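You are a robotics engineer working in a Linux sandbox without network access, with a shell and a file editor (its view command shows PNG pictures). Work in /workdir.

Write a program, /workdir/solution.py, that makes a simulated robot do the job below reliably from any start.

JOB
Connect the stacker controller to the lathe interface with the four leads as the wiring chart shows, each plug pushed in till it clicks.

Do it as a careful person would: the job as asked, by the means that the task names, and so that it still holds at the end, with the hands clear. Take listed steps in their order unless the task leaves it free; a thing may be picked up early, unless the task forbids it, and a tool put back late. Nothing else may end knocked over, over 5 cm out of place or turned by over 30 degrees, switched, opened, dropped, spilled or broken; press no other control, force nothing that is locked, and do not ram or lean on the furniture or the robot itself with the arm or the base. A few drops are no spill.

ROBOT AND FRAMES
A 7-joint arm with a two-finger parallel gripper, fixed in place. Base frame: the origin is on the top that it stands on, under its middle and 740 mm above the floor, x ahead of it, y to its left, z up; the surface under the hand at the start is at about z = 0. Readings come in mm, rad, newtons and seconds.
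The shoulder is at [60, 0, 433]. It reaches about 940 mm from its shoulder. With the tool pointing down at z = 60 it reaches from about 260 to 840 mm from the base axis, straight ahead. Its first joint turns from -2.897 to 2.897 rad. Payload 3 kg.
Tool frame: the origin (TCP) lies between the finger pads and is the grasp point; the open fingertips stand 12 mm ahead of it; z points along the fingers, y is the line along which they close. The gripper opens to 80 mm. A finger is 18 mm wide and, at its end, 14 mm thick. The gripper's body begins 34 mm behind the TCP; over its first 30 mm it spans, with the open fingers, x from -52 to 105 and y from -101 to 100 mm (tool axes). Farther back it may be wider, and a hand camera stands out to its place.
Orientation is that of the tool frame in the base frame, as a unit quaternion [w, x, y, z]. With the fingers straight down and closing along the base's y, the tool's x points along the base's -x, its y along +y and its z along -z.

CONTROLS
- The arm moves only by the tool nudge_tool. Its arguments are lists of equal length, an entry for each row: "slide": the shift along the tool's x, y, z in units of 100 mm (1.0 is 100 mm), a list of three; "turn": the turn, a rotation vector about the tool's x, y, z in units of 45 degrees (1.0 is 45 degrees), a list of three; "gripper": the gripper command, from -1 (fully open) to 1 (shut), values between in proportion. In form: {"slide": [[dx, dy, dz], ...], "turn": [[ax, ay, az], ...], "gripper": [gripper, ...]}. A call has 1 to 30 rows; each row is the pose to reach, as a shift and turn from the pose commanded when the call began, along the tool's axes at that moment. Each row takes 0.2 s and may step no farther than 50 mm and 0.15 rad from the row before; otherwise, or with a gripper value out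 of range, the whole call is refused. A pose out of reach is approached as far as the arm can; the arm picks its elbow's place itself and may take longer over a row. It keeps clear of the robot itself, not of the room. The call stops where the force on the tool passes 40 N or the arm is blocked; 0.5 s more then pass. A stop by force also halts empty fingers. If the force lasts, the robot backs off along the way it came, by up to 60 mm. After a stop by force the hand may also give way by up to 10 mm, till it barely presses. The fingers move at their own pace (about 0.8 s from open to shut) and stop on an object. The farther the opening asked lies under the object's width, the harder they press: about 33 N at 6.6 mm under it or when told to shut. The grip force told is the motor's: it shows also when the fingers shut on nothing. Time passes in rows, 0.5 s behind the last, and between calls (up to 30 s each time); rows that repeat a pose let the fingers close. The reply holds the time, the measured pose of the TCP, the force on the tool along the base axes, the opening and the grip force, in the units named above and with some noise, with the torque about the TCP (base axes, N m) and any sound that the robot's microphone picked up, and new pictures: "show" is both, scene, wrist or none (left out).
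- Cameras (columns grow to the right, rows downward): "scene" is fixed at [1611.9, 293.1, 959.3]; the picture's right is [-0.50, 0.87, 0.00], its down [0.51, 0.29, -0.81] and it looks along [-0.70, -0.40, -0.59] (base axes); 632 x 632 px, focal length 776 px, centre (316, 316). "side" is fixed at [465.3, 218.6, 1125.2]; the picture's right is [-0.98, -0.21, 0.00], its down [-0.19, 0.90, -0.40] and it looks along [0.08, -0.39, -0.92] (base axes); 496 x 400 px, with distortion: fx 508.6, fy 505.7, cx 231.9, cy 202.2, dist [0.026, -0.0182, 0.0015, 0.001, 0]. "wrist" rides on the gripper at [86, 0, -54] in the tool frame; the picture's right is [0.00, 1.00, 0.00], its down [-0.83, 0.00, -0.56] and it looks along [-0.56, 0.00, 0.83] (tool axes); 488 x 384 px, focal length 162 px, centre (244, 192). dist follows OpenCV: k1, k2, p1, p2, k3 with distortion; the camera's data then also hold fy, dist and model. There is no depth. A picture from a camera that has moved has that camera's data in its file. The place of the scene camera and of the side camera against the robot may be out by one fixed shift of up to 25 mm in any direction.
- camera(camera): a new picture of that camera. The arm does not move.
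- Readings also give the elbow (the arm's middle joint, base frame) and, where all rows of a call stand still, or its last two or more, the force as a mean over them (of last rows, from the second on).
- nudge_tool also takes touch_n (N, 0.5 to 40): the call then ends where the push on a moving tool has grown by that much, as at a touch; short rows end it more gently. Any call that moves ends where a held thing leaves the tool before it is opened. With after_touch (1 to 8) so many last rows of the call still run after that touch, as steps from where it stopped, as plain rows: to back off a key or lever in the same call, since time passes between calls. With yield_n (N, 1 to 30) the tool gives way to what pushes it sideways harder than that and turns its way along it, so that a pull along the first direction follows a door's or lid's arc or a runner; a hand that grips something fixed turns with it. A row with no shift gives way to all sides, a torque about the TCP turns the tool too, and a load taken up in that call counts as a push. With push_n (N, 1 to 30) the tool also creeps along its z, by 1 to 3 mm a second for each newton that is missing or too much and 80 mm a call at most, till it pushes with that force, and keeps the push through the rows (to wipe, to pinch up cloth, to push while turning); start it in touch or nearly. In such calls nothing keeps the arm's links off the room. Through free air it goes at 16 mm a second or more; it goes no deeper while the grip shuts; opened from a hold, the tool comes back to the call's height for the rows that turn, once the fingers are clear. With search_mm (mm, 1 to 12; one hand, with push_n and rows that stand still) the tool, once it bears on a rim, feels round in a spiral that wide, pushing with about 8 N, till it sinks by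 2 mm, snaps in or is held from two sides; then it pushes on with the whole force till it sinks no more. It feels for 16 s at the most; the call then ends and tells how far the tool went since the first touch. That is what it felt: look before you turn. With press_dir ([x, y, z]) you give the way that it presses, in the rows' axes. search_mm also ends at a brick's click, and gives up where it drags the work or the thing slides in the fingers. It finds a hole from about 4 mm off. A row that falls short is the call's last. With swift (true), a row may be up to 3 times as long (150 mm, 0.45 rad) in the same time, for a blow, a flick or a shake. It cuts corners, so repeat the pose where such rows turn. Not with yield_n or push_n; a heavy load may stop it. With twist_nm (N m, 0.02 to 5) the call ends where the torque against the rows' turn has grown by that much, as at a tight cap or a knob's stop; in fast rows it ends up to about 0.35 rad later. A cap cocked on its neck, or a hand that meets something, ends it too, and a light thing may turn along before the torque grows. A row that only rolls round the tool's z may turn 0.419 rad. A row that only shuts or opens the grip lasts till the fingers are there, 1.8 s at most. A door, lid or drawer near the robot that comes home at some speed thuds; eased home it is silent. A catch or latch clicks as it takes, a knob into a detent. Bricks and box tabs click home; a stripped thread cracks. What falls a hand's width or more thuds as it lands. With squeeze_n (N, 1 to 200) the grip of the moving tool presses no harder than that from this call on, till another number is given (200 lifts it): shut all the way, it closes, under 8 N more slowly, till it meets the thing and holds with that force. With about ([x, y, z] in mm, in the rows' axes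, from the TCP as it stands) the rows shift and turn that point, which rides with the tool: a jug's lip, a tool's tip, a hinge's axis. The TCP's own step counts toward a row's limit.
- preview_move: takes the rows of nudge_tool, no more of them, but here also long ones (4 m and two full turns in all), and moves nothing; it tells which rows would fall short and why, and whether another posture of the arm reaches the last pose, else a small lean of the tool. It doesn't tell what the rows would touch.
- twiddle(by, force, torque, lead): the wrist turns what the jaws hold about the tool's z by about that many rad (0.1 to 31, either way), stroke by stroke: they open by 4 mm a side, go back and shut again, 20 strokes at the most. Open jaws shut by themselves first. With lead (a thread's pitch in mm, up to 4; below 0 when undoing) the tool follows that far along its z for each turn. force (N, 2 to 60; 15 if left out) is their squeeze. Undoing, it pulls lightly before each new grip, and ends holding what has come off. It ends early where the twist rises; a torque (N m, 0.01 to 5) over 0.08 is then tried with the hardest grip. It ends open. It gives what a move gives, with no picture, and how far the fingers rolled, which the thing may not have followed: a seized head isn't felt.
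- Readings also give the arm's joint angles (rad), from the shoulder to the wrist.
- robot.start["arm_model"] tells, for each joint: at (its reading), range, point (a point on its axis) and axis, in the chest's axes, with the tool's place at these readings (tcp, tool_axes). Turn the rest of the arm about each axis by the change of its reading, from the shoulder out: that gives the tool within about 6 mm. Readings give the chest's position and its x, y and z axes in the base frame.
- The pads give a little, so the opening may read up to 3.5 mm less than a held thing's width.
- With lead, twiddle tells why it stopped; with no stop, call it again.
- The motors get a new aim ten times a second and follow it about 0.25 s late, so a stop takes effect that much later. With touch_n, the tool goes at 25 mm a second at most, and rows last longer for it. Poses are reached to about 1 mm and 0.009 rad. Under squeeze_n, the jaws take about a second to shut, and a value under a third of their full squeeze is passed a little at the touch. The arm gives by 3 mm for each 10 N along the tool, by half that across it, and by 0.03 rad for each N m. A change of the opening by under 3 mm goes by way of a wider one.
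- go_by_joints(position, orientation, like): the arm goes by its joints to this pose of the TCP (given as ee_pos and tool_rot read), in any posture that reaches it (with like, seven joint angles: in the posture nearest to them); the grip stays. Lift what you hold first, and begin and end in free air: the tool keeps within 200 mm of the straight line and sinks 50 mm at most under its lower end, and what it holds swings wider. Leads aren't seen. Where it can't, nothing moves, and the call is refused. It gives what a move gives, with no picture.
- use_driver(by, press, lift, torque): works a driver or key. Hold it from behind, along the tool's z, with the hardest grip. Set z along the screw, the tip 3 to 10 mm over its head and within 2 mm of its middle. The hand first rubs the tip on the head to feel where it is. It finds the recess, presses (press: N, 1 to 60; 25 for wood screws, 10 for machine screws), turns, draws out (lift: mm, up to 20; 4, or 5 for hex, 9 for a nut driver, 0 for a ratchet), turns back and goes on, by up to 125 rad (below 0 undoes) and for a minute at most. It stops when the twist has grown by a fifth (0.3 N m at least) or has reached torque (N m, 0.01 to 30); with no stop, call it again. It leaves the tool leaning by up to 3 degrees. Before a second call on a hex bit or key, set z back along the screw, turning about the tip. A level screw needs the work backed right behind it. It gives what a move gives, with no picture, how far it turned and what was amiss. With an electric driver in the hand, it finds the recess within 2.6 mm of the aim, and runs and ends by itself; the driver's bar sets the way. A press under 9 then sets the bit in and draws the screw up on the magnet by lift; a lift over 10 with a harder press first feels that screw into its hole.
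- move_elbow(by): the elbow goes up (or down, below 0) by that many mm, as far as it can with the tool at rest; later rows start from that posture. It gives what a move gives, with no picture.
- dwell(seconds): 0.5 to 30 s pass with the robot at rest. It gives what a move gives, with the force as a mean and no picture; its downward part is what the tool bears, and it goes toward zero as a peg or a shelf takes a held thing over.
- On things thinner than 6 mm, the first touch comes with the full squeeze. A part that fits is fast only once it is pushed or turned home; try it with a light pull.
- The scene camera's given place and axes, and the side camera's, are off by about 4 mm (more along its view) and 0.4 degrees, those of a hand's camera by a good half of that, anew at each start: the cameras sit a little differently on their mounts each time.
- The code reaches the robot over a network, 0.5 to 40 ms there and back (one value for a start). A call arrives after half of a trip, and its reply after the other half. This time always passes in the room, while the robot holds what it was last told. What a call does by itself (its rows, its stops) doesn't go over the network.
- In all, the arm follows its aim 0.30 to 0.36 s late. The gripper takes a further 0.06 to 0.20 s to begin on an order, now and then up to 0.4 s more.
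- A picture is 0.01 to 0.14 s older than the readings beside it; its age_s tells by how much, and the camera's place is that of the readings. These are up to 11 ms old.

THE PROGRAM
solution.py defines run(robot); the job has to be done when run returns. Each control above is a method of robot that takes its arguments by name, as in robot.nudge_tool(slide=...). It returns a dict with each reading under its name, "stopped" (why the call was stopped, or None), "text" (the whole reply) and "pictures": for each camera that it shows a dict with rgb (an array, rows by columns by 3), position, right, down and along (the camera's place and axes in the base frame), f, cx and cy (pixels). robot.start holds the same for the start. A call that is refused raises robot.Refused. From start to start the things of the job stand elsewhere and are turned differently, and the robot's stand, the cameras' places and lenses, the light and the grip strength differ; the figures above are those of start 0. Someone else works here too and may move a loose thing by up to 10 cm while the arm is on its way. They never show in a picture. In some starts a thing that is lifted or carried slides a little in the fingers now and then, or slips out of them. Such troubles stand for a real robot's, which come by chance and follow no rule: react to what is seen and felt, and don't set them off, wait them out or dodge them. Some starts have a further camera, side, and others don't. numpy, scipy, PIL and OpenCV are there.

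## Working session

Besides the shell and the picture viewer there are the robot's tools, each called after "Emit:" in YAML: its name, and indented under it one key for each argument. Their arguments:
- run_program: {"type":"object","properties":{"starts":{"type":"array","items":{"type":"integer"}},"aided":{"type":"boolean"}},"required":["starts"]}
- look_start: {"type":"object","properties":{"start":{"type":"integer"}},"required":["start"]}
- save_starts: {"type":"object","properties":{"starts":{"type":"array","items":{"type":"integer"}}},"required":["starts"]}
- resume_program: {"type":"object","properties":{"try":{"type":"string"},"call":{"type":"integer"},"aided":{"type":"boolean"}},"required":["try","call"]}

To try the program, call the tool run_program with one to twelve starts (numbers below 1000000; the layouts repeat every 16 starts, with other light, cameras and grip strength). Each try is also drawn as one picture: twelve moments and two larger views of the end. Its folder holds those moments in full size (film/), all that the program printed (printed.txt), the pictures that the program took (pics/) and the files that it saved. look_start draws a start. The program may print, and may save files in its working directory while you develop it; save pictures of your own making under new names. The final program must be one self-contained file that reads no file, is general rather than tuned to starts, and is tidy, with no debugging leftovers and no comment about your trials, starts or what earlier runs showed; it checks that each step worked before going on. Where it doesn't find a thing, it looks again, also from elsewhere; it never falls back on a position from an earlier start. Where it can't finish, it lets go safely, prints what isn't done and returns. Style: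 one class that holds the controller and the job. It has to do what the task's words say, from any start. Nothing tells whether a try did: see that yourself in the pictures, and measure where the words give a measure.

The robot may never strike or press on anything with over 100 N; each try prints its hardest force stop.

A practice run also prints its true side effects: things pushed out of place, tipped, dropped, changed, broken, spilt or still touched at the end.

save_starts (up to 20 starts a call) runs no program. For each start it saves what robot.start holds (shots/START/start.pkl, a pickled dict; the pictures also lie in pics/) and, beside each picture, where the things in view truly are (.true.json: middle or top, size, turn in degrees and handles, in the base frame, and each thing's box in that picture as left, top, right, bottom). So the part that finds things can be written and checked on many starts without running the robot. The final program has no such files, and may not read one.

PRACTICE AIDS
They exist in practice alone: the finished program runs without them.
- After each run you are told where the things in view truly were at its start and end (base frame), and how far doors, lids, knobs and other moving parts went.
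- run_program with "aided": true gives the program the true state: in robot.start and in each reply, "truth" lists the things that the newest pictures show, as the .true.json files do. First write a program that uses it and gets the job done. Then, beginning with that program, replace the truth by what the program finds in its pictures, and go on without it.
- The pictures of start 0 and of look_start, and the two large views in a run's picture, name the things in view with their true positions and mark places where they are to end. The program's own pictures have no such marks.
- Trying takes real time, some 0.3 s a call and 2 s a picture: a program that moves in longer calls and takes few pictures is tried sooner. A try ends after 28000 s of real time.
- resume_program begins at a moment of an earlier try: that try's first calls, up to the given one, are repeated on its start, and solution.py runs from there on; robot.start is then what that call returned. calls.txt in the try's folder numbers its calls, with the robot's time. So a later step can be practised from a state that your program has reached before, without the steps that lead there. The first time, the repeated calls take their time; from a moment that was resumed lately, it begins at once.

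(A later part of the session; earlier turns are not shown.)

View /workdir/tmp/sc0.png

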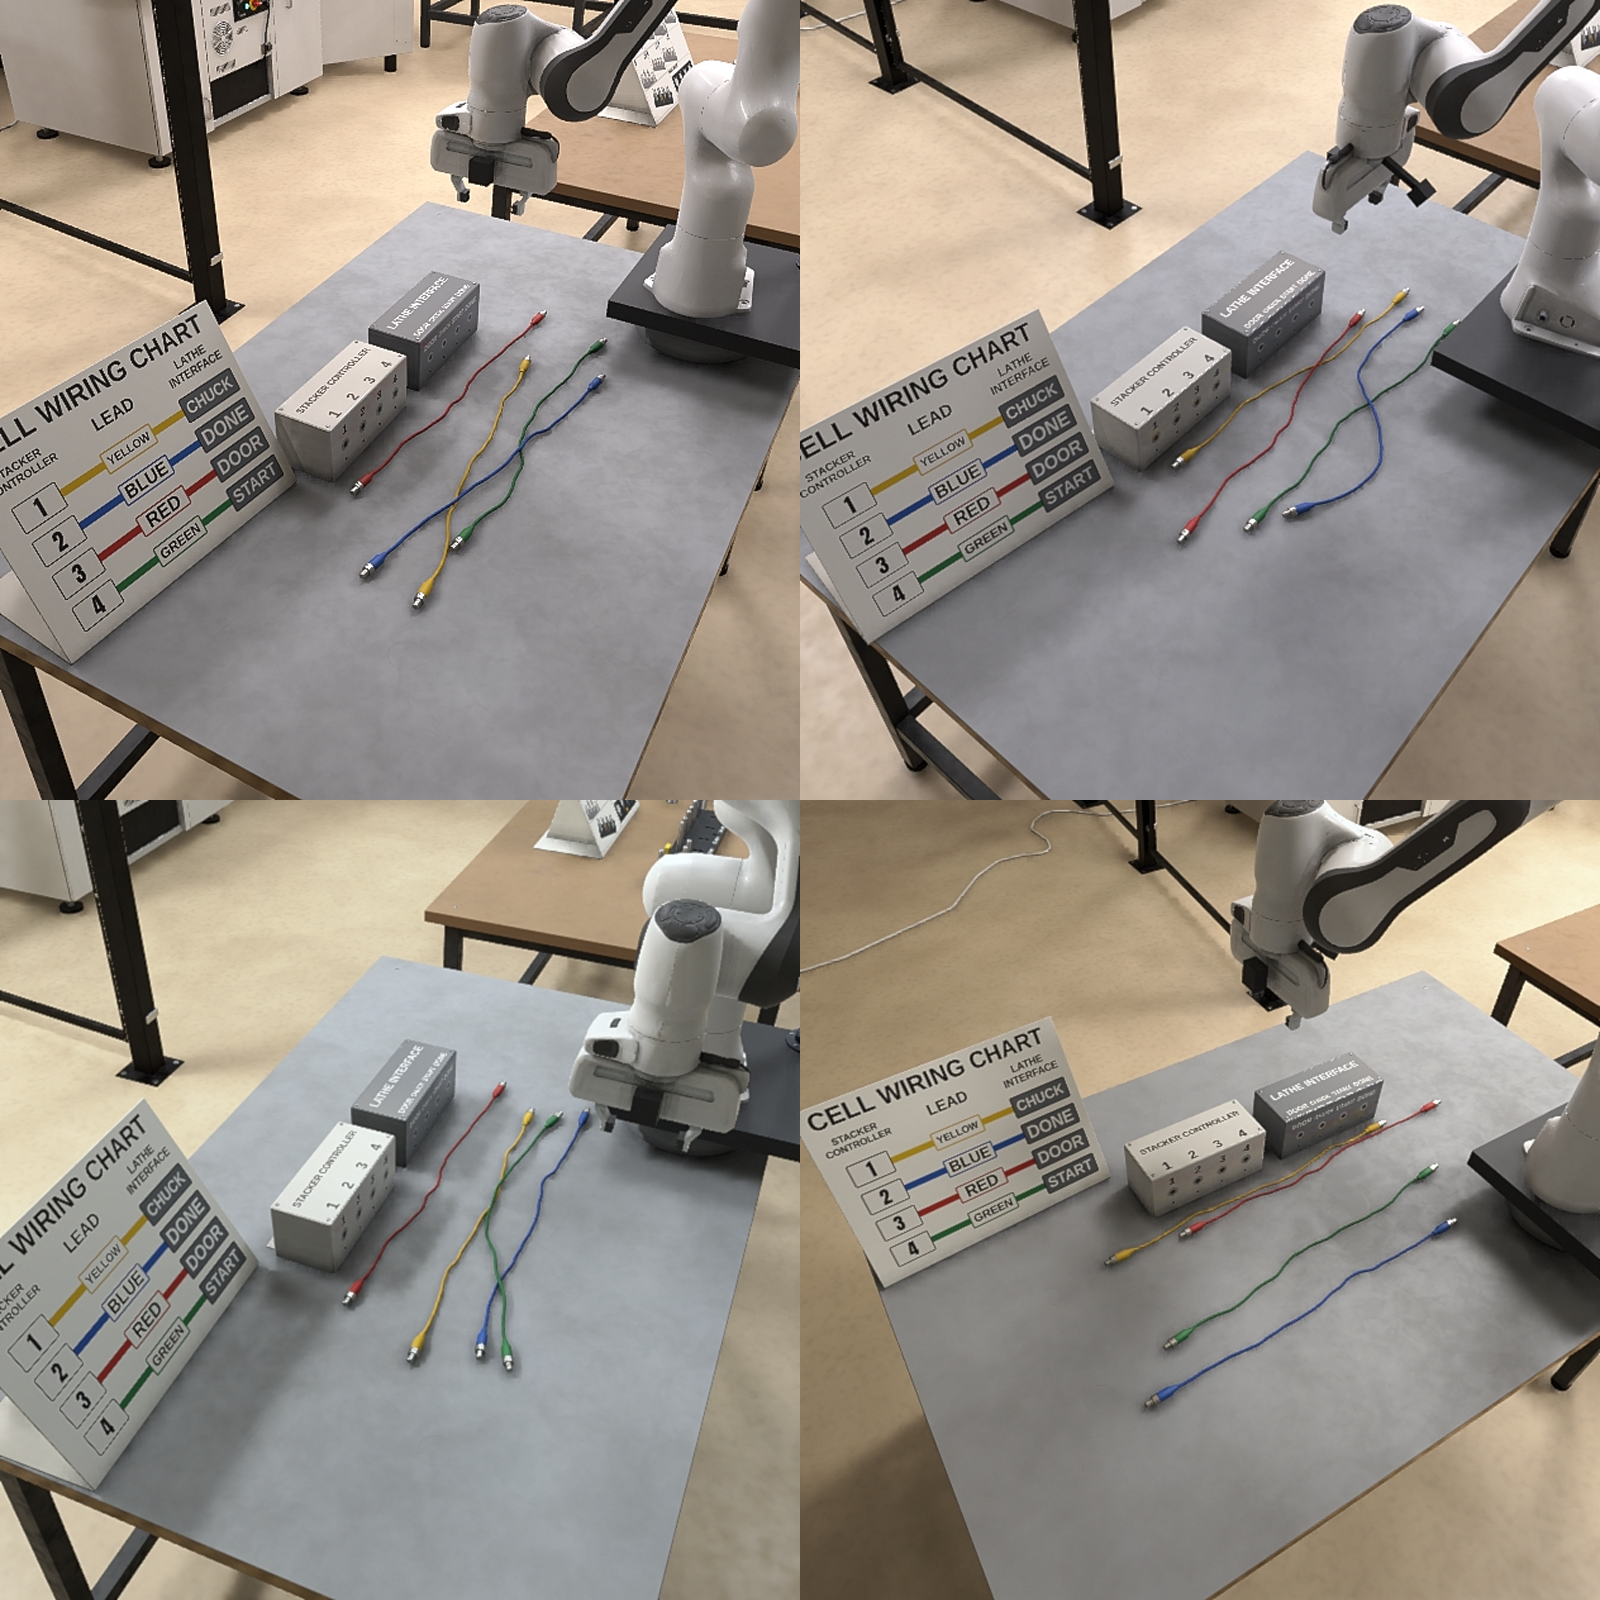

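View /workdir/tmp/sc1.png

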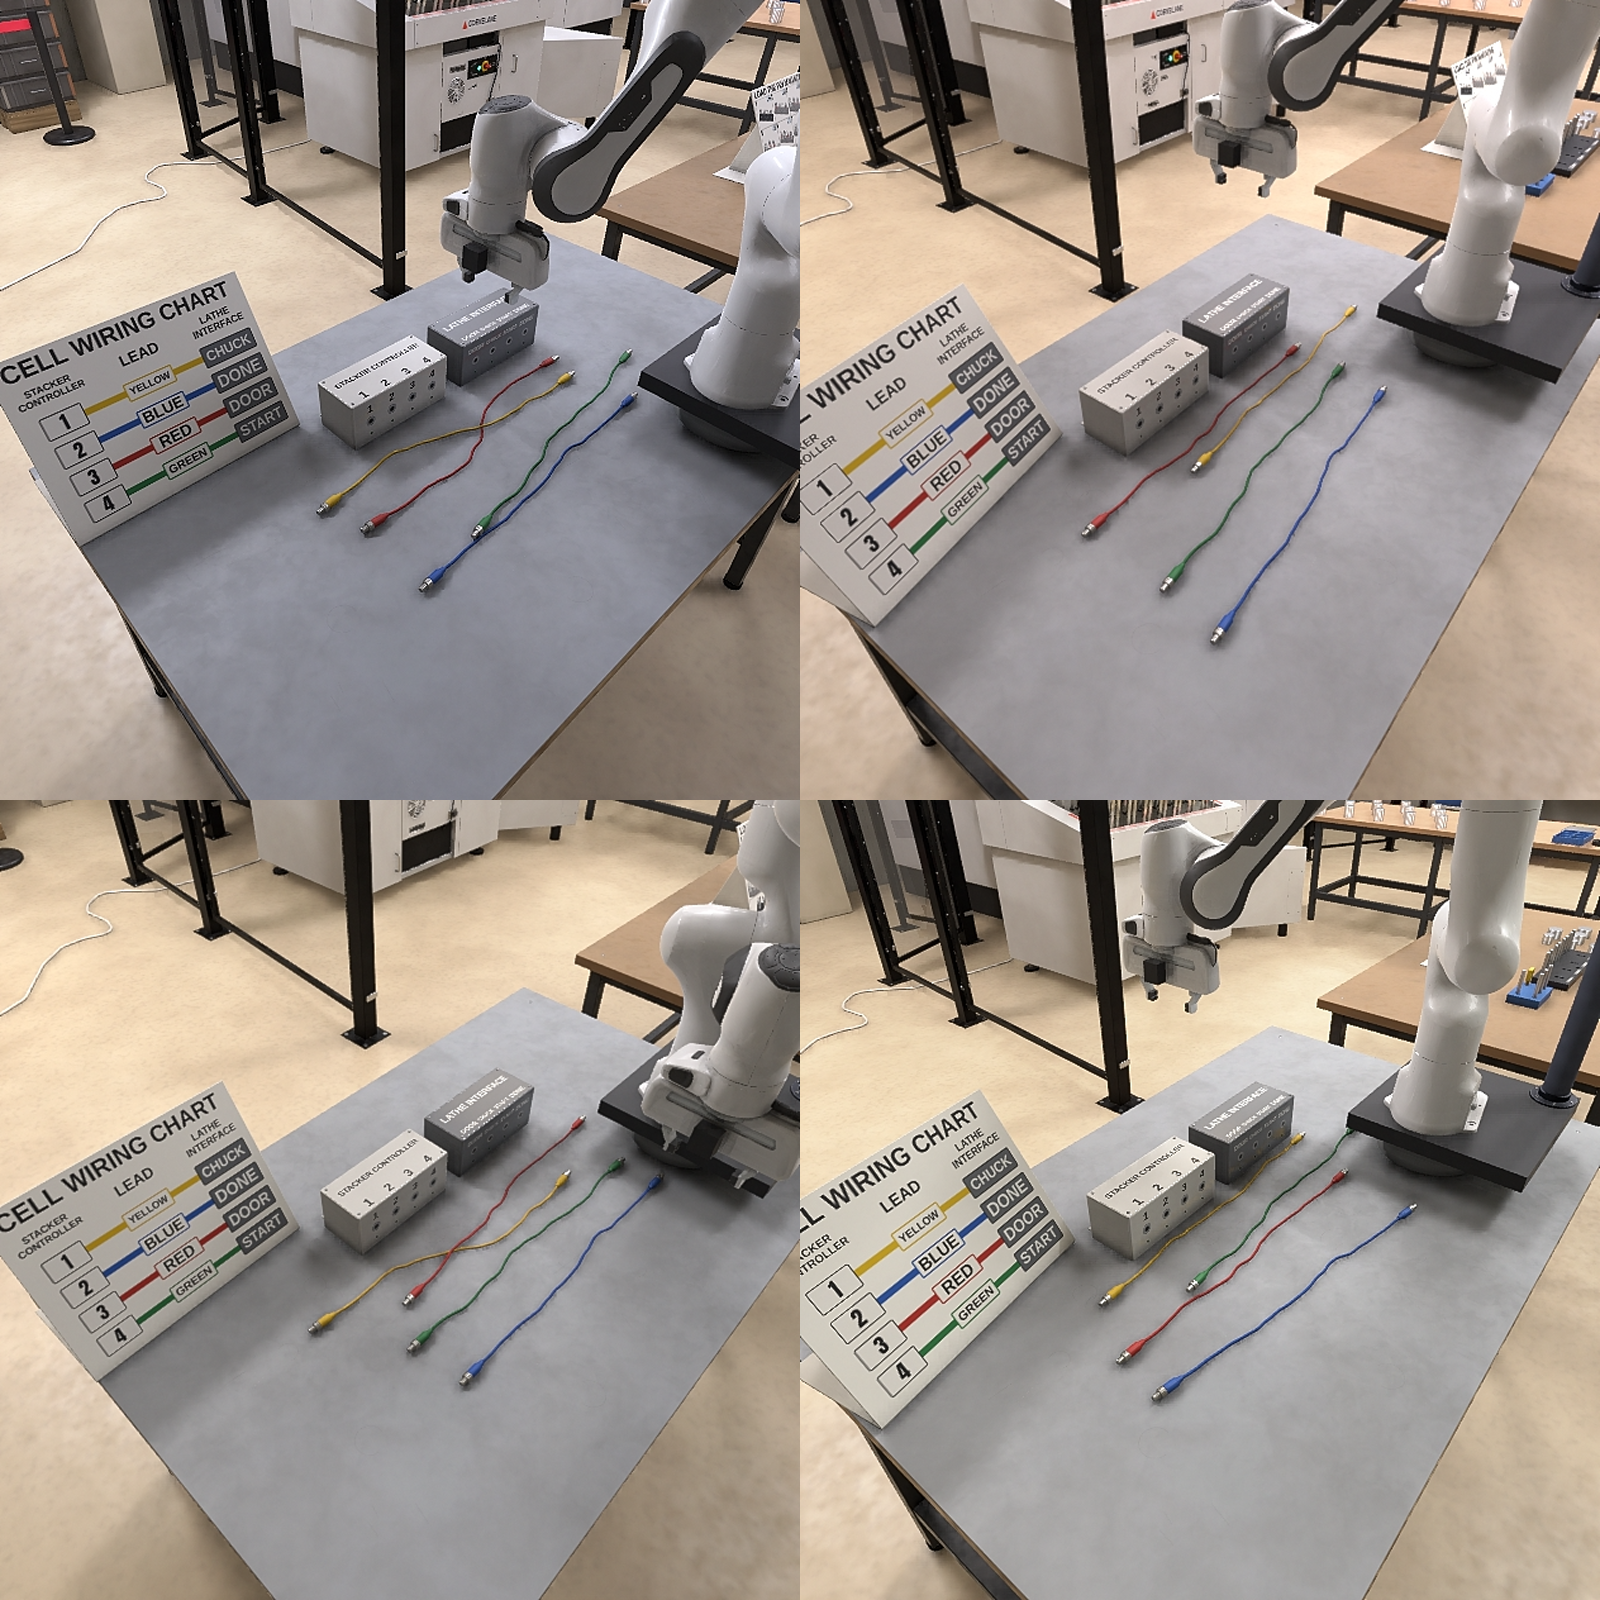

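View /workdir/tmp/sc2.png

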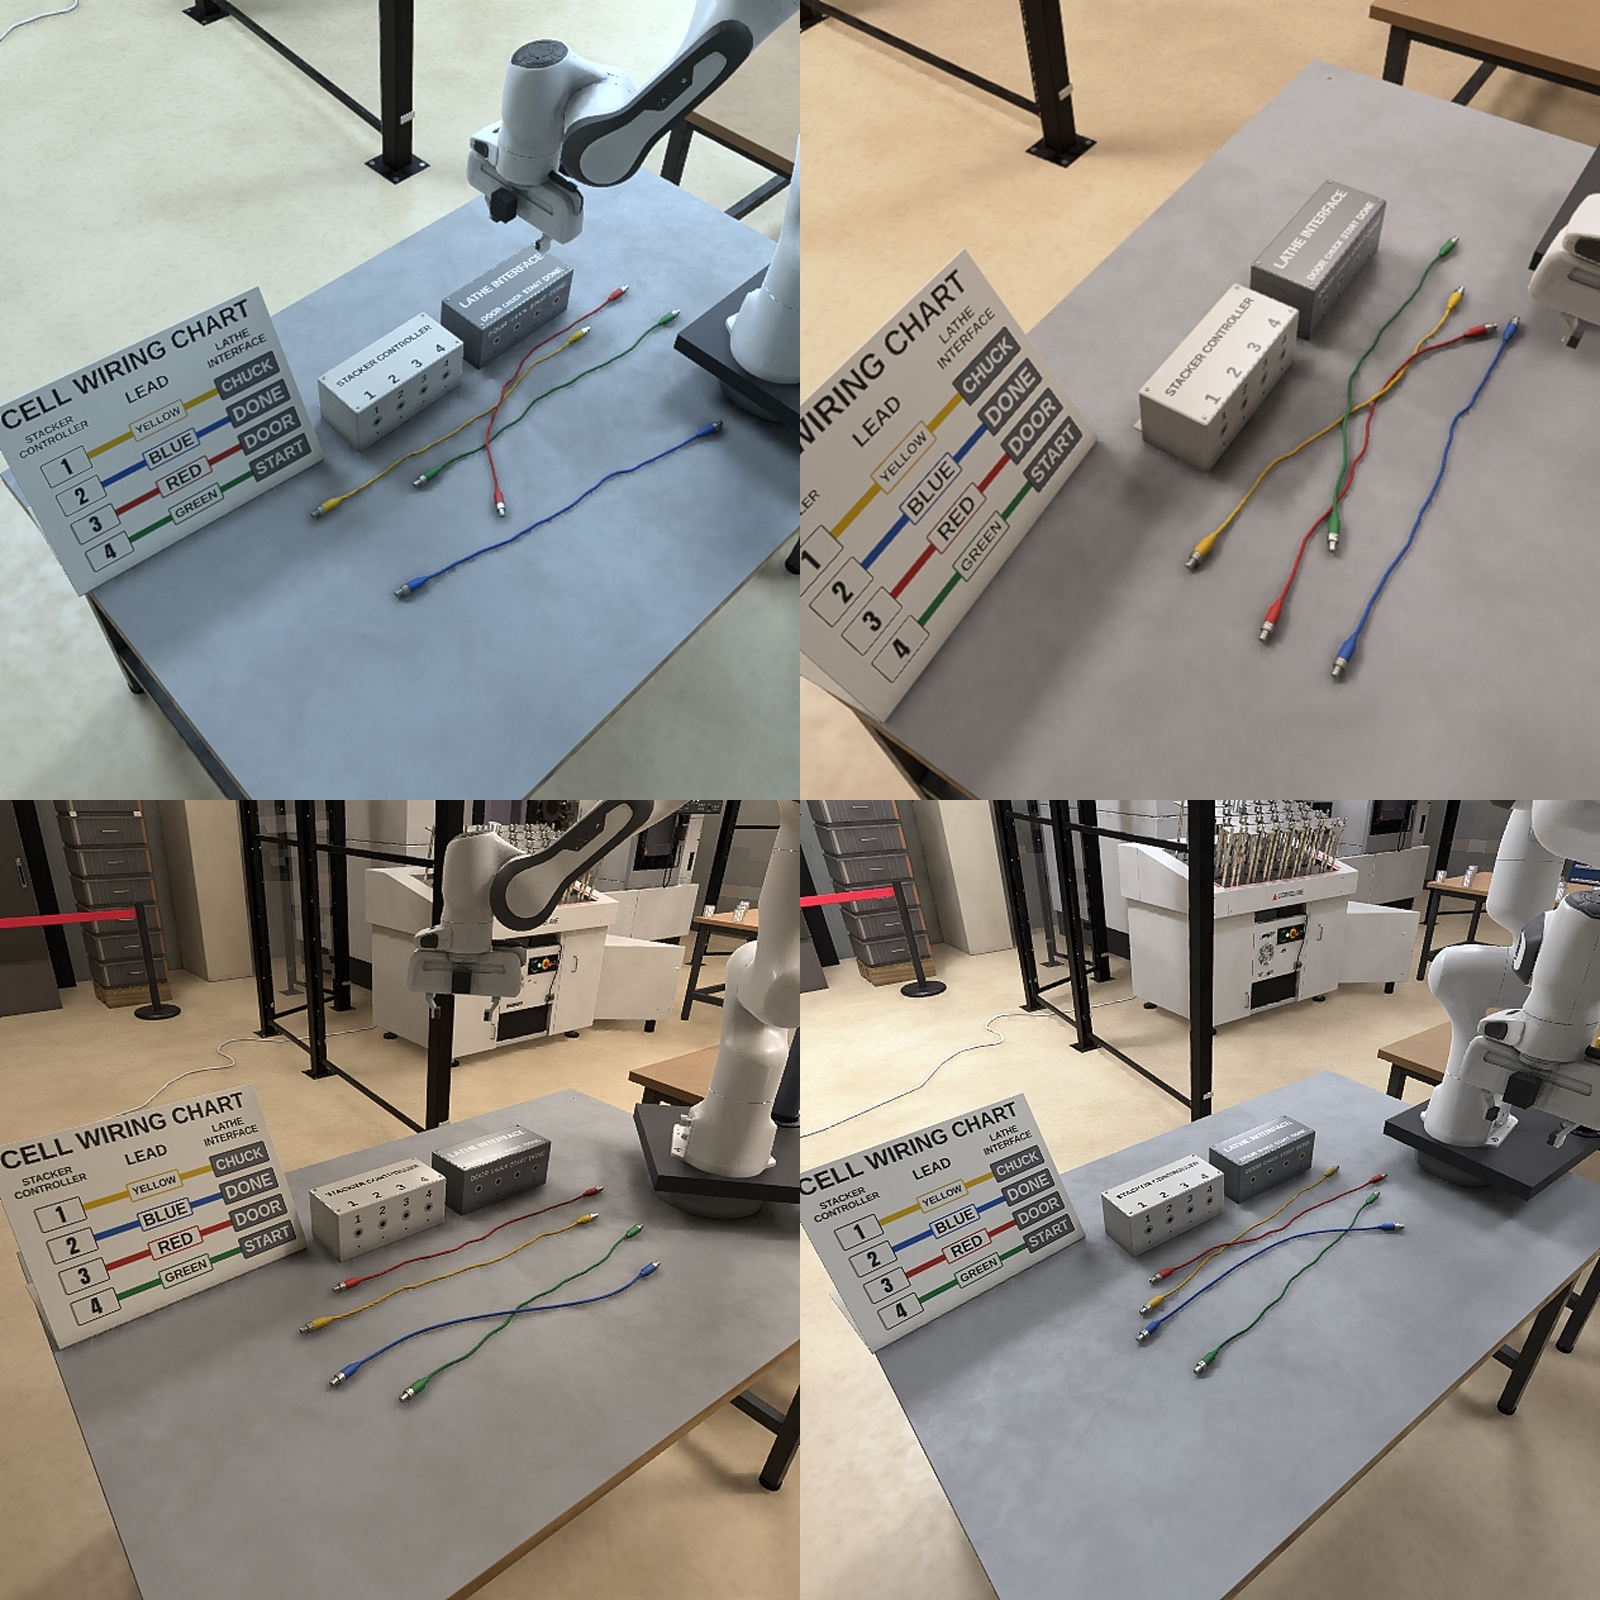

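View /workdir/tmp/sc3.png

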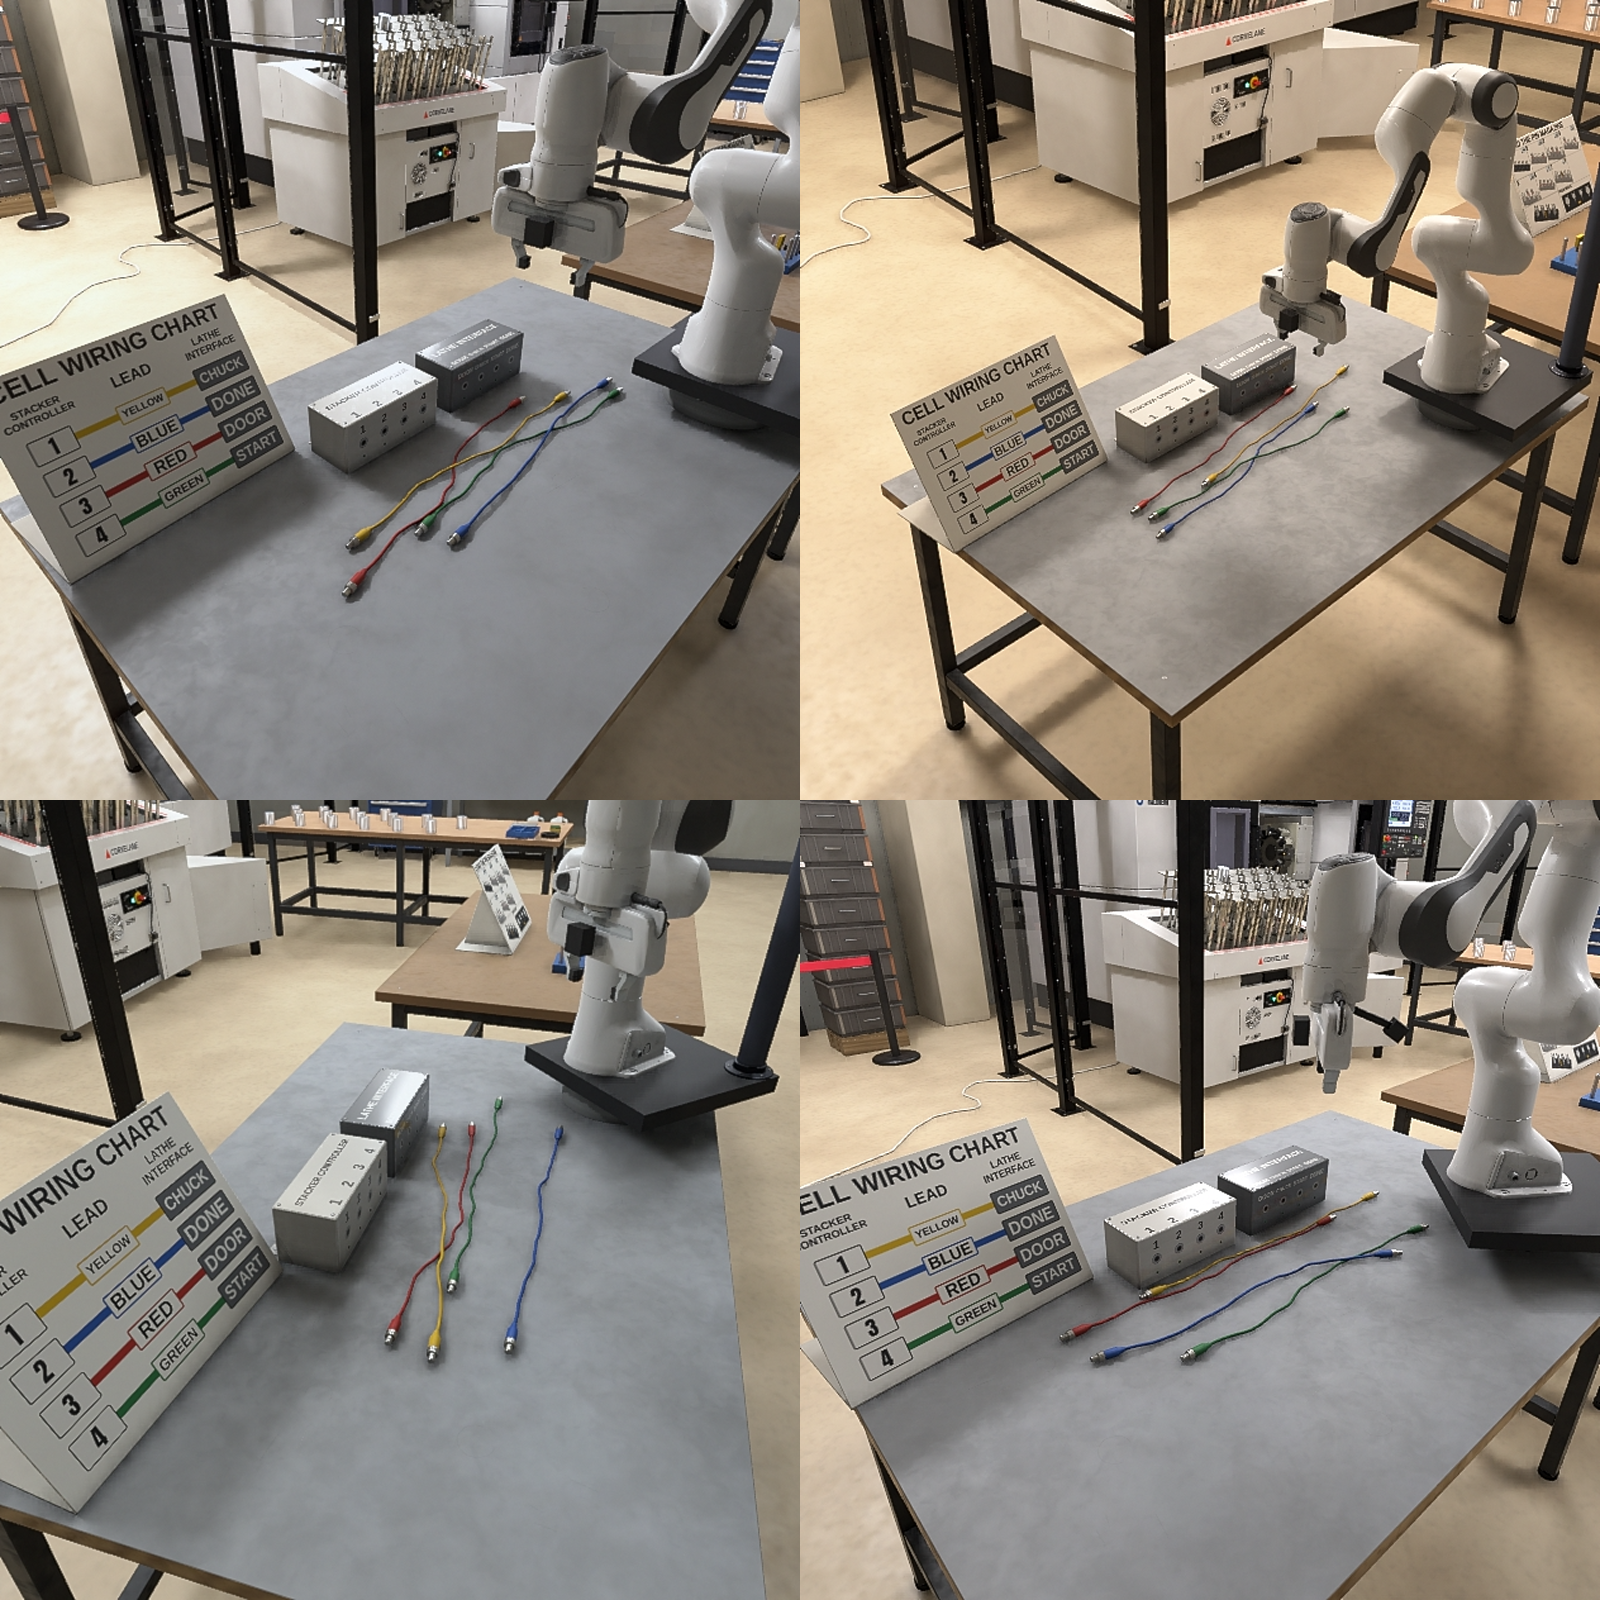

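```bash
cd /workdir; cat > tmp/util.py <<'E'
import pickle,json,numpy as np,cv2
def load(s):
    return pickle.load(open(f'/workdir/shots/{s}/start.pkl','rb'))
def truth(s):
    out={}
    for c in ['scene','side','wrist']:
        try: t=json.load(open(f'/workdir/shots/{s}/pics/000_{c}.true.json'))
        except: continue
        for th in t['things']:
            out[(th['name'],tuple(th['centre']))]=th
    return list(out.values())
def proj(p,P):
    P=np.asarray(P,float); d=P-p['position']
    z=d@p['along']; x=d@p['right']/z; y=d@p['down']/z
    if p.get('dist') is not None:
        k1,k2,p1,p2,k3=p['dist']; r2=x*x+y*y; g=1+k1*r2+k2*r2*r2+k3*r2**3
        x,y=x*g+2*p1*x*y+p2*(r2+2*x*x), y*g+p1*(r2+2*y*y)+2*p2*x*y
    return np.stack([p['cx']+p['f']*x,p['cy']+p.get('fy',p['f'])*y],-1)
def ortho(p,z=0,x0=-300,x1=1000,y0=-750,y1=900,res=2):
    xs=np.arange(x0,x1,res); ys=np.arange(y1,y0,-res)
    X,Y=np.meshgrid(xs,ys)
    uv=proj(p,np.stack([X,Y,np.full_like(X,z)],-1)).astype(np.float32)
    return cv2.remap(p['rgb'],uv[...,0]-.5,uv[...,1]-.5,cv2.INTER_LINEAR)
E
python3 -c "
import sys; sys.path.insert(0,'tmp')
from util import *
ims=[]
for s in range(16):
    d=load(s); t=truth(s)
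    print(s,set(x['name'] for x in t if 'plug' not in x['name'] and 'lead' not in x['name']),[(x['name'][0],int(x['centre'][0]),int(x['centre'][1]),int(x['centre'][2]),int(x['yaw']),int(np.hypot(*x['centre'][:2]))) for x in t if 'plug' in x['name']])
    o=ortho(d['pictures']['side'],z=7,res=3.3)
    cv2.circle(o,(int(300/3.3),int(900/3.3)),5,(255,0,255),-1)
    for r in (260,840): cv2.circle(o,(int(300/3.3),int(900/3.3)),int(r/3.3),(255,0,255),1)
    cv2.putText(o,str(s),(5,25),0,1,(255,255,0),2)
    ims.append(o)
cv2.imwrite('tmp/o.png',np.vstack([np.hstack(ims[4*i:4*i+4]) for i in range(4)])[:,:,::-1])
"
```

```text
0 set() [('y', 830, -125, 7, -86, 839), ('y', 271, -225, 7, -80, 352), ('b', 818, -208, 7, -95, 844), ('b', 260, -97, 7, -96, 277), ('r', 682, -309, 7, -93, 748), ('r', 115, -266, 7, -93, 289), ('g', 712, -127, 7, -95, 723), ('g', 151, -136, 7, -101, 203)]
1 set() [('y', 364, 586, 7, -4, 689), ('y', 311, 23, 7, 0, 311), ('b', 164, 556, 7, 153, 579), ('b', 266, 53, 7, -10, 271), ('r', 268, 690, 7, 8, 740), ('r', 339, 128, 7, -2, 362), ('g', 202, 611, 7, 0, 643), ('g', 192, 44, 7, -1, 196)]
2 set() [('y', 686, -233, 7, -86, 724), ('y', 117, -255, 7, -86, 280), ('b', 644, -153, 7, -78, 661), ('b', 78, -165, 7, -89, 182), ('r', 626, -356, 7, -92, 720), ('r', 57, -331, 7, -91, 335), ('g', 650, -114, 7, 116, 659), ('g', 108, -212, 7, -104, 237)]
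3 set() [('y', 739, -304, 7, -87, 799), ('y', 171, -326, 7, -86, 368), ('b', 799, -54, 7, -87, 800), ('b', 230, -74, 7, -87, 241), ('r', 606, -292, 7, -87, 672), ('r', 37, -316, 7, -86, 318), ('g', 732, -122, 7, -82, 742), ('g', 166, -185, 7, -83, 248)]
4 set() [('y', 712, -327, 7, -83, 783), ('y', 155, -275, 7, -88, 315), ('b', 689, -108, 7, -85, 697), ('b', 121, -150, 7, -85, 192), ('r', 683, -247, 7, -92, 726), ('r', 135, -332, 7, -94, 358), ('g', 562, -127, 7, -66, 576), ('g', 4, -236, 7, -78, 236)]
5 set() [('y', 634, -190, 7, -86, 661), ('y', 66, -221, 7, -85, 230), ('b', 855, 20, 7, -83, 855), ('b', 289, -39, 7, -83, 291), ('r', 836, -234, 7, -88, 868), ('r', 267, -242, 7, -88, 360), ('g', 837, -82, 7, -83, 841), ('g', 270, -137, 7, -83, 302)]
6 set() [('y', 842, -194, 7, -95, 864), ('y', 294, -98, 7, -84, 309), ('b', 743, 41, 7, -89, 744), ('b', 174, 37, 7, -89, 177), ('r', 698, -123, 7, -93, 708), ('r', 131, -171, 7, -82, 215), ('g', 756, -56, 7, -90, 758), ('g', 187, -44, 7, -90, 192)]
7 set() [('y', 729, -221, 7, -88, 761), ('y', 160, -228, 7, -88, 278), ('b', 805, -37, 7, -99, 805), ('b', 244, 59, 7, -99, 251), ('r', 792, -120, 7, -92, 801), ('r', 224, -91, 7, -92, 241), ('g', 621, -133, 7, -86, 635), ('g', 52, -156, 7, -87, 164)]
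8 set() [('y', 756, -301, 7, -93, 813), ('y', 189, -290, 7, -89, 346), ('b', 752, -113, 7, -100, 760), ('b', 193, -4, 7, -100, 193), ('r', 552, -131, 7, -42, 567), ('r', 52, -314, 7, -88, 318), ('g', 602, -241, 7, -92, 648), ('g', 34, -211, 7, -92, 213)]
9 set() [('y', 749, -295, 7, -91, 805), ('y', 191, -207, 7, -88, 281), ('b', 776, -95, 7, -87, 781), ('b', 207, -116, 7, -87, 237), ('r', 782, -183, 7, -81, 803), ('r', 233, -152, 7, 179, 278), ('g', 643, -176, 8, -155, 666), ('g', 89, -260, 7, -94, 274)]
10 set() [('y', 554, -665, 7, -137, 865), ('y', 170, -244, 7, -136, 297), ('b', 644, -597, 7, 58, 878), ('b', 313, -149, 7, -130, 346), ('r', 450, -642, 7, -136, 784), ('r', 61, -227, 7, -136, 235), ('g', 655, -499, 7, -122, 823), ('g', 197, -161, 7, -125, 254)]
11 set() [('y', 846, -73, 7, -82, 849), ('y', 283, -156, 7, -80, 323), ('b', 885, -28, 7, 101, 885), ('b', 347, 56, 7, -127, 351), ('r', 788, -122, 7, -94, 797), ('r', 224, -71, 7, -96, 234), ('g', 853, 81, 7, -76, 856), ('g', 295, -31, 7, -78, 296)]
12 set() [('y', 792, -219, 7, -85, 821), ('y', 226, -228, 7, -91, 321), ('b', 680, -116, 7, -85, 689), ('b', 117, -195, 7, 89, 227), ('r', 856, -157, 7, -78, 870), ('r', 309, -279, 7, -87, 416), ('g', 700, -167, 7, -78, 719), ('g', 139, -158, 7, -90, 210)]
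13 set() [('y', 648, -206, 7, -80, 679), ('y', 85, -293, 7, -80, 305), ('b', 832, -149, 7, -84, 845), ('b', 274, -236, 7, -84, 361), ('r', 815, -244, 7, -81, 850), ('r', 252, -322, 7, -81, 408), ('g', 804, -200, 7, -91, 828), ('g', 238, -173, 7, -89, 294)]
14 set() [('y', 696, 441, 7, -35, 823), ('y', 397, -42, 7, -35, 399), ('b', 599, 475, 7, -43, 764), ('b', 201, 68, 7, -43, 212), ('r', 728, 390, 7, -44, 825), ('r', 343, -21, 7, -34, 343), ('g', 606, 342, 7, -39, 695), ('g', 234, -88, 7, -40, 250)]
15 set() [('y', 682, 294, 7, -48, 742), ('y', 257, -86, 7, -47, 271), ('b', 729, 452, 7, 121, 857), ('b', 261, 145, 7, -78, 298), ('r', 788, 405, 7, -47, 885), ('r', 362, 27, 7, -45, 363), ('g', 599, 437, 7, -49, 741), ('g', 186, 50, 7, -58, 192)]
```

View /workdir/tmp/o.png

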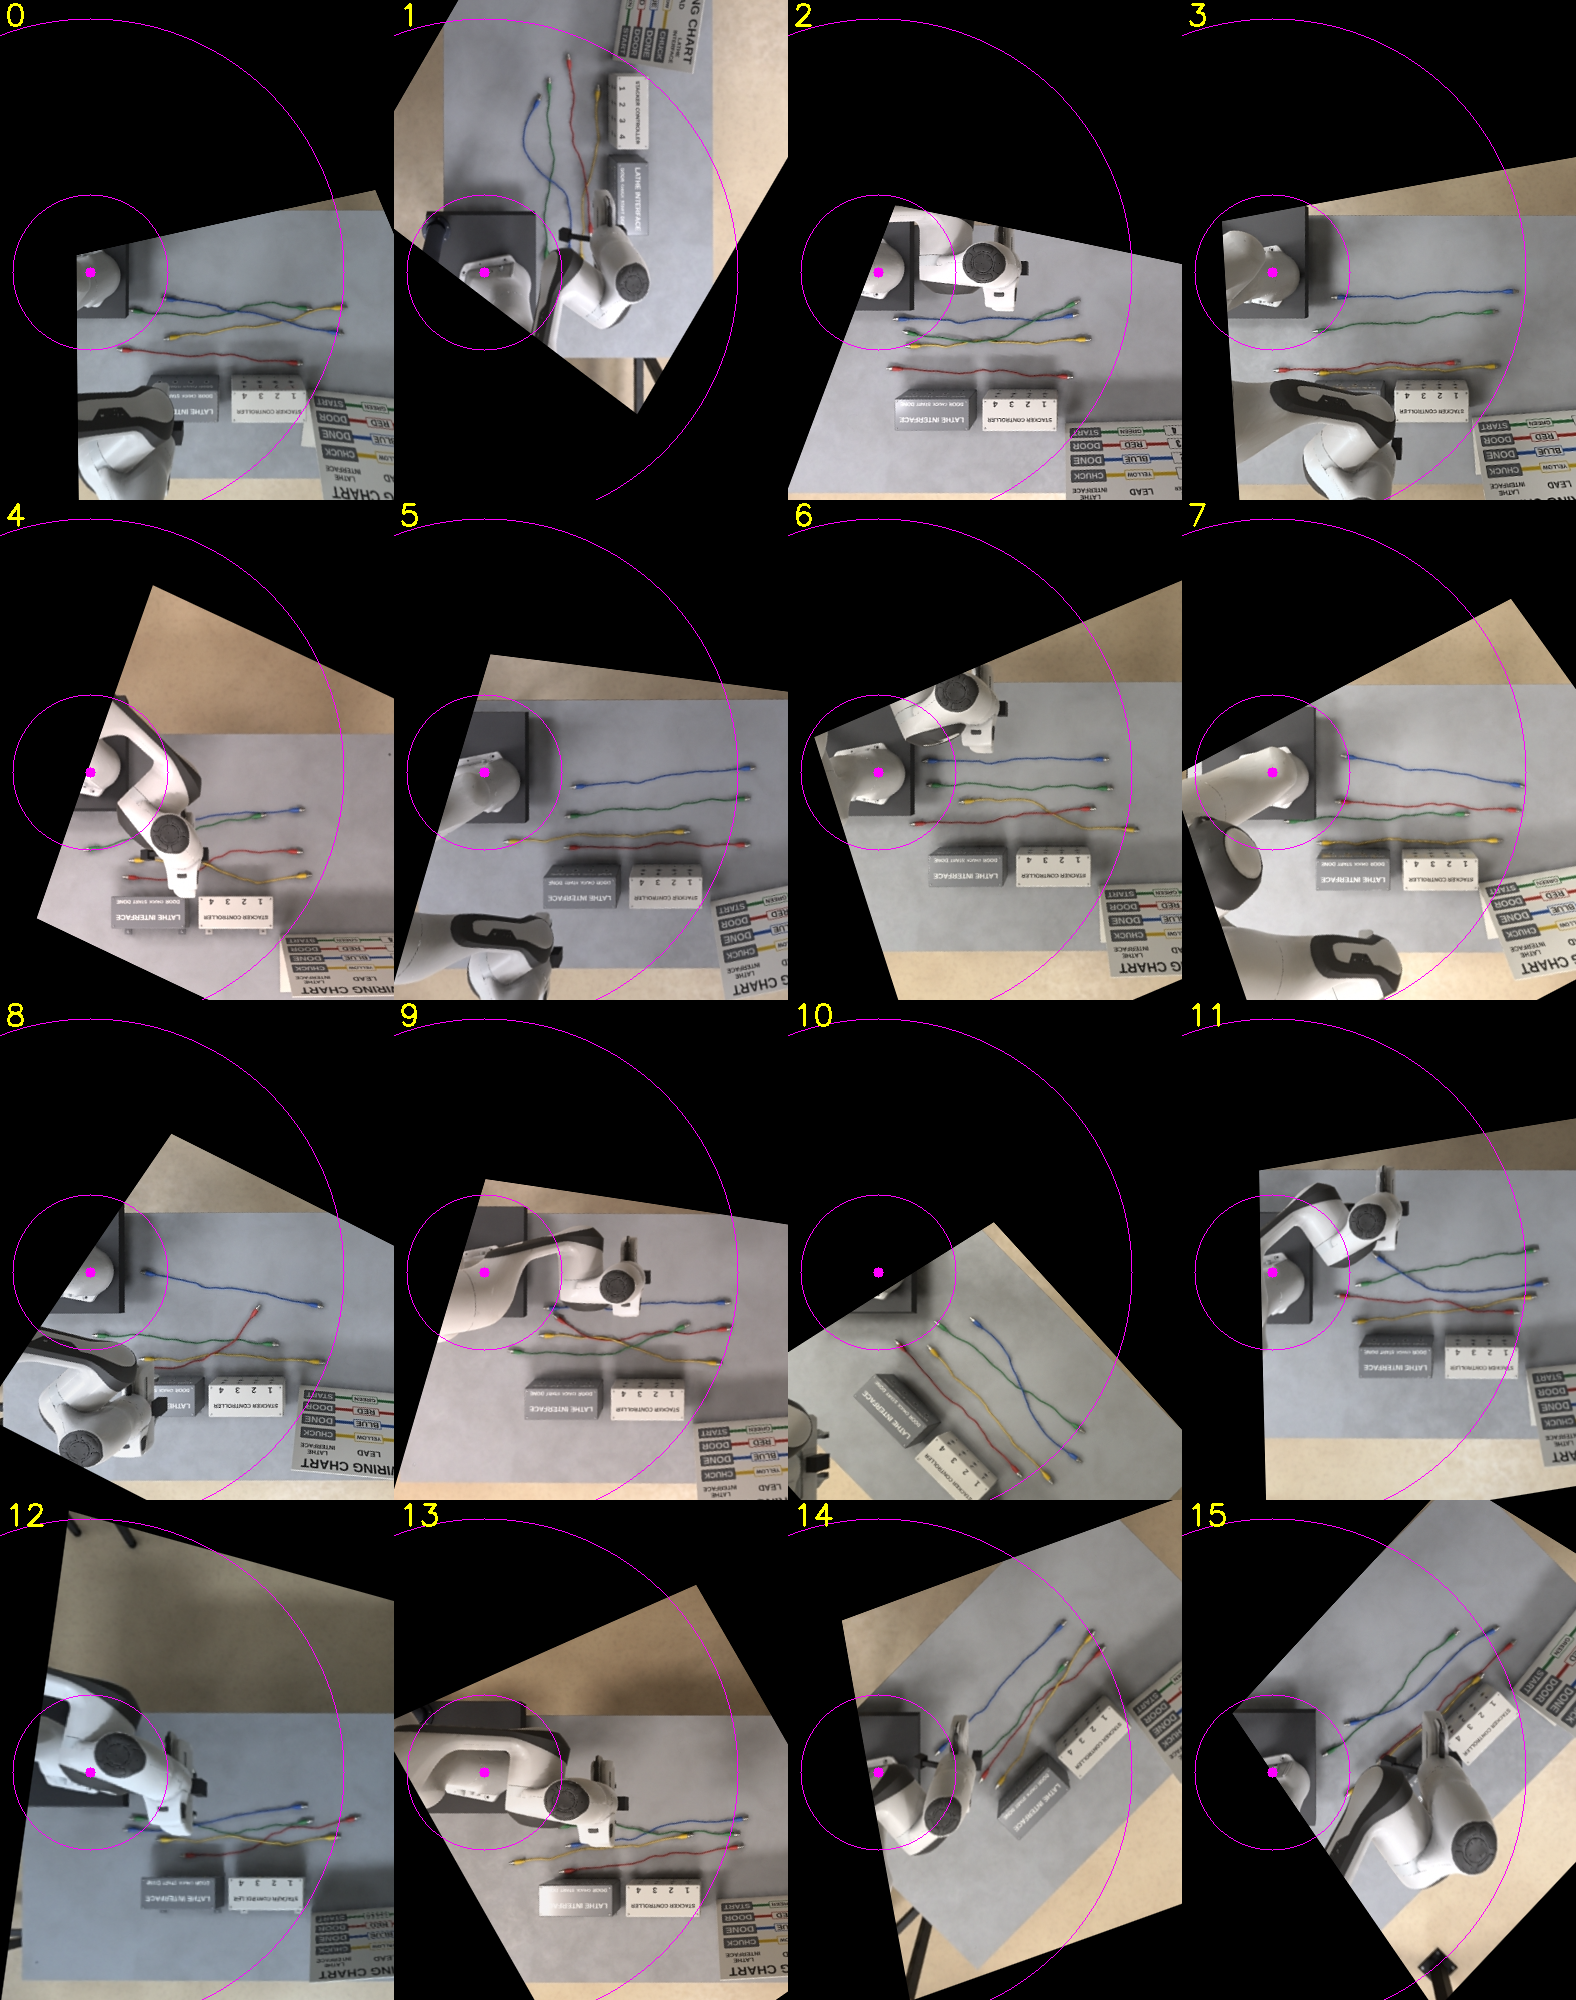

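```bash
cd /workdir; cat > tmp/lib.py <<'E'
import numpy as np, cv2, pickle
from scipy.spatial.transform import Rotation as Rot
def qmat(q): return Rot.from_quat([q[1],q[2],q[3],q[0]]).as_matrix()
def mquat(R):
    q=Rot.from_matrix(R).as_quat(); return [float(q[3]),float(q[0]),float(q[1]),float(q[2])]
def frame(heading,tilt):
    """tool x toward heading (deg), tool z down leaning by tilt (deg) toward heading"""
    h=np.radians(heading); t=np.radians(tilt)
    f=np.array([np.cos(h),np.sin(h),0]); u=np.array([0,0,1.])
    z=f*np.sin(t)-u*np.cos(t); x=f*np.cos(t)+u*np.sin(t)
    return np.column_stack([x,np.cross(z,x),z])
class Arm:
    def __init__(s,robot):
        s.r=robot; s.take(robot.start); s.p=s.mp.copy(); s.R=s.mR.copy(); s.g=-1 if robot.start['opening']>60 else 1; s.log=[]
    def take(s,o):
        s.o=o; s.mp=np.array(o['ee_pos'],float); s.mR=qmat(o['tool_rot'])
    def rows(s,p,R,step=40,ang=0.13):
        d=s.R.T@(np.array(p,float)-s.p); w=Rot.from_matrix(s.R.T@R).as_rotvec()
        n=max(1,int(np.ceil(max(np.linalg.norm(d)/step,np.linalg.norm(w)/ang))))
        return d,w,n
    def go(s,p,R=None,g=None,step=40,hold=0,quiet=False,**kw):
        R=s.R if R is None else R
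        if g is not None: s.g=g
        while True:
            d,w,n=s.rows(p,R,step)
            m=min(n,30-hold)
            fr=[(i+1)/n for i in range(m)]+[m/n]*hold
            o=s.r.nudge_tool(slide=[(d*f/100).tolist() for f in fr],turn=[(w*f/(np.pi/4)).tolist() for f in fr],gripper=[s.g]*len(fr),**kw)
            s.take(o)
            s.p=s.p+s.R@d*m/n; s.R=s.R@Rot.from_rotvec(w*m/n).as_matrix()
            if not quiet: print('go',np.round(p,1),'->',o['text'].replace('\n',' | ').split('| elbow')[0], '| STOP',o['stopped'])
            if o['stopped'] or np.linalg.norm(s.mp-s.p)>8:
                print('FULL',o['text'])
                s.p=s.mp.copy(); s.R=s.mR.copy(); return o
            if m==n: return o
    def joints(s,p,R,like=None):
        kw={} if like is None else {'like':[float(a) for a in like]}
        o=s.r.go_by_joints(position=[float(a) for a in p],orientation=mquat(R),**kw)
        print('joints',o['text'].replace('\n',' | '))
        s.take(o); s.p=s.mp.copy(); s.R=s.mR.copy(); return o
    def pic(s,name,cam='wrist'):
        o=s.r.camera(camera=cam); pickle.dump(o,open(name+'.pkl','wb')); return o['pictures'][cam]
E
cat tmp/lib.py > solution.py; cat >> solution.py <<'E'
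import time
def run(robot):
    a=Arm(robot)
    t=time.time()
    a.go([450,-200,250],frame(180,0))
    a.pic('a0')
    print(time.time()-t)
    a.go([450,-200,250],frame(-90,0))
    a.pic('a1')
    a.go([420,-200,100],frame(-90,30))
    a.pic('a2')
    a.go([550,-230,60],frame(-90,30))
    a.pic('a3'); a.pic('s3','scene')
    a.go([310,-230,60],frame(-90,30))
    a.pic('a4')
    a.go([310,-230,150],frame(-90,30))
    a.go([300,-225,60],frame(-170,20))
    a.pic('a5');a.pic('s5','scene');a.pic('t5','side')
    print(time.time()-t)
    print(robot.preview_move(slide=[[0,0,-1],[0,4,-1],[0,9,-1]],turn=[[0,0,0]]*3,gripper=[-1]*3))
    print([k for k in dir(robot) if not k.startswith('_')])
E
```

```text
(no output)
```

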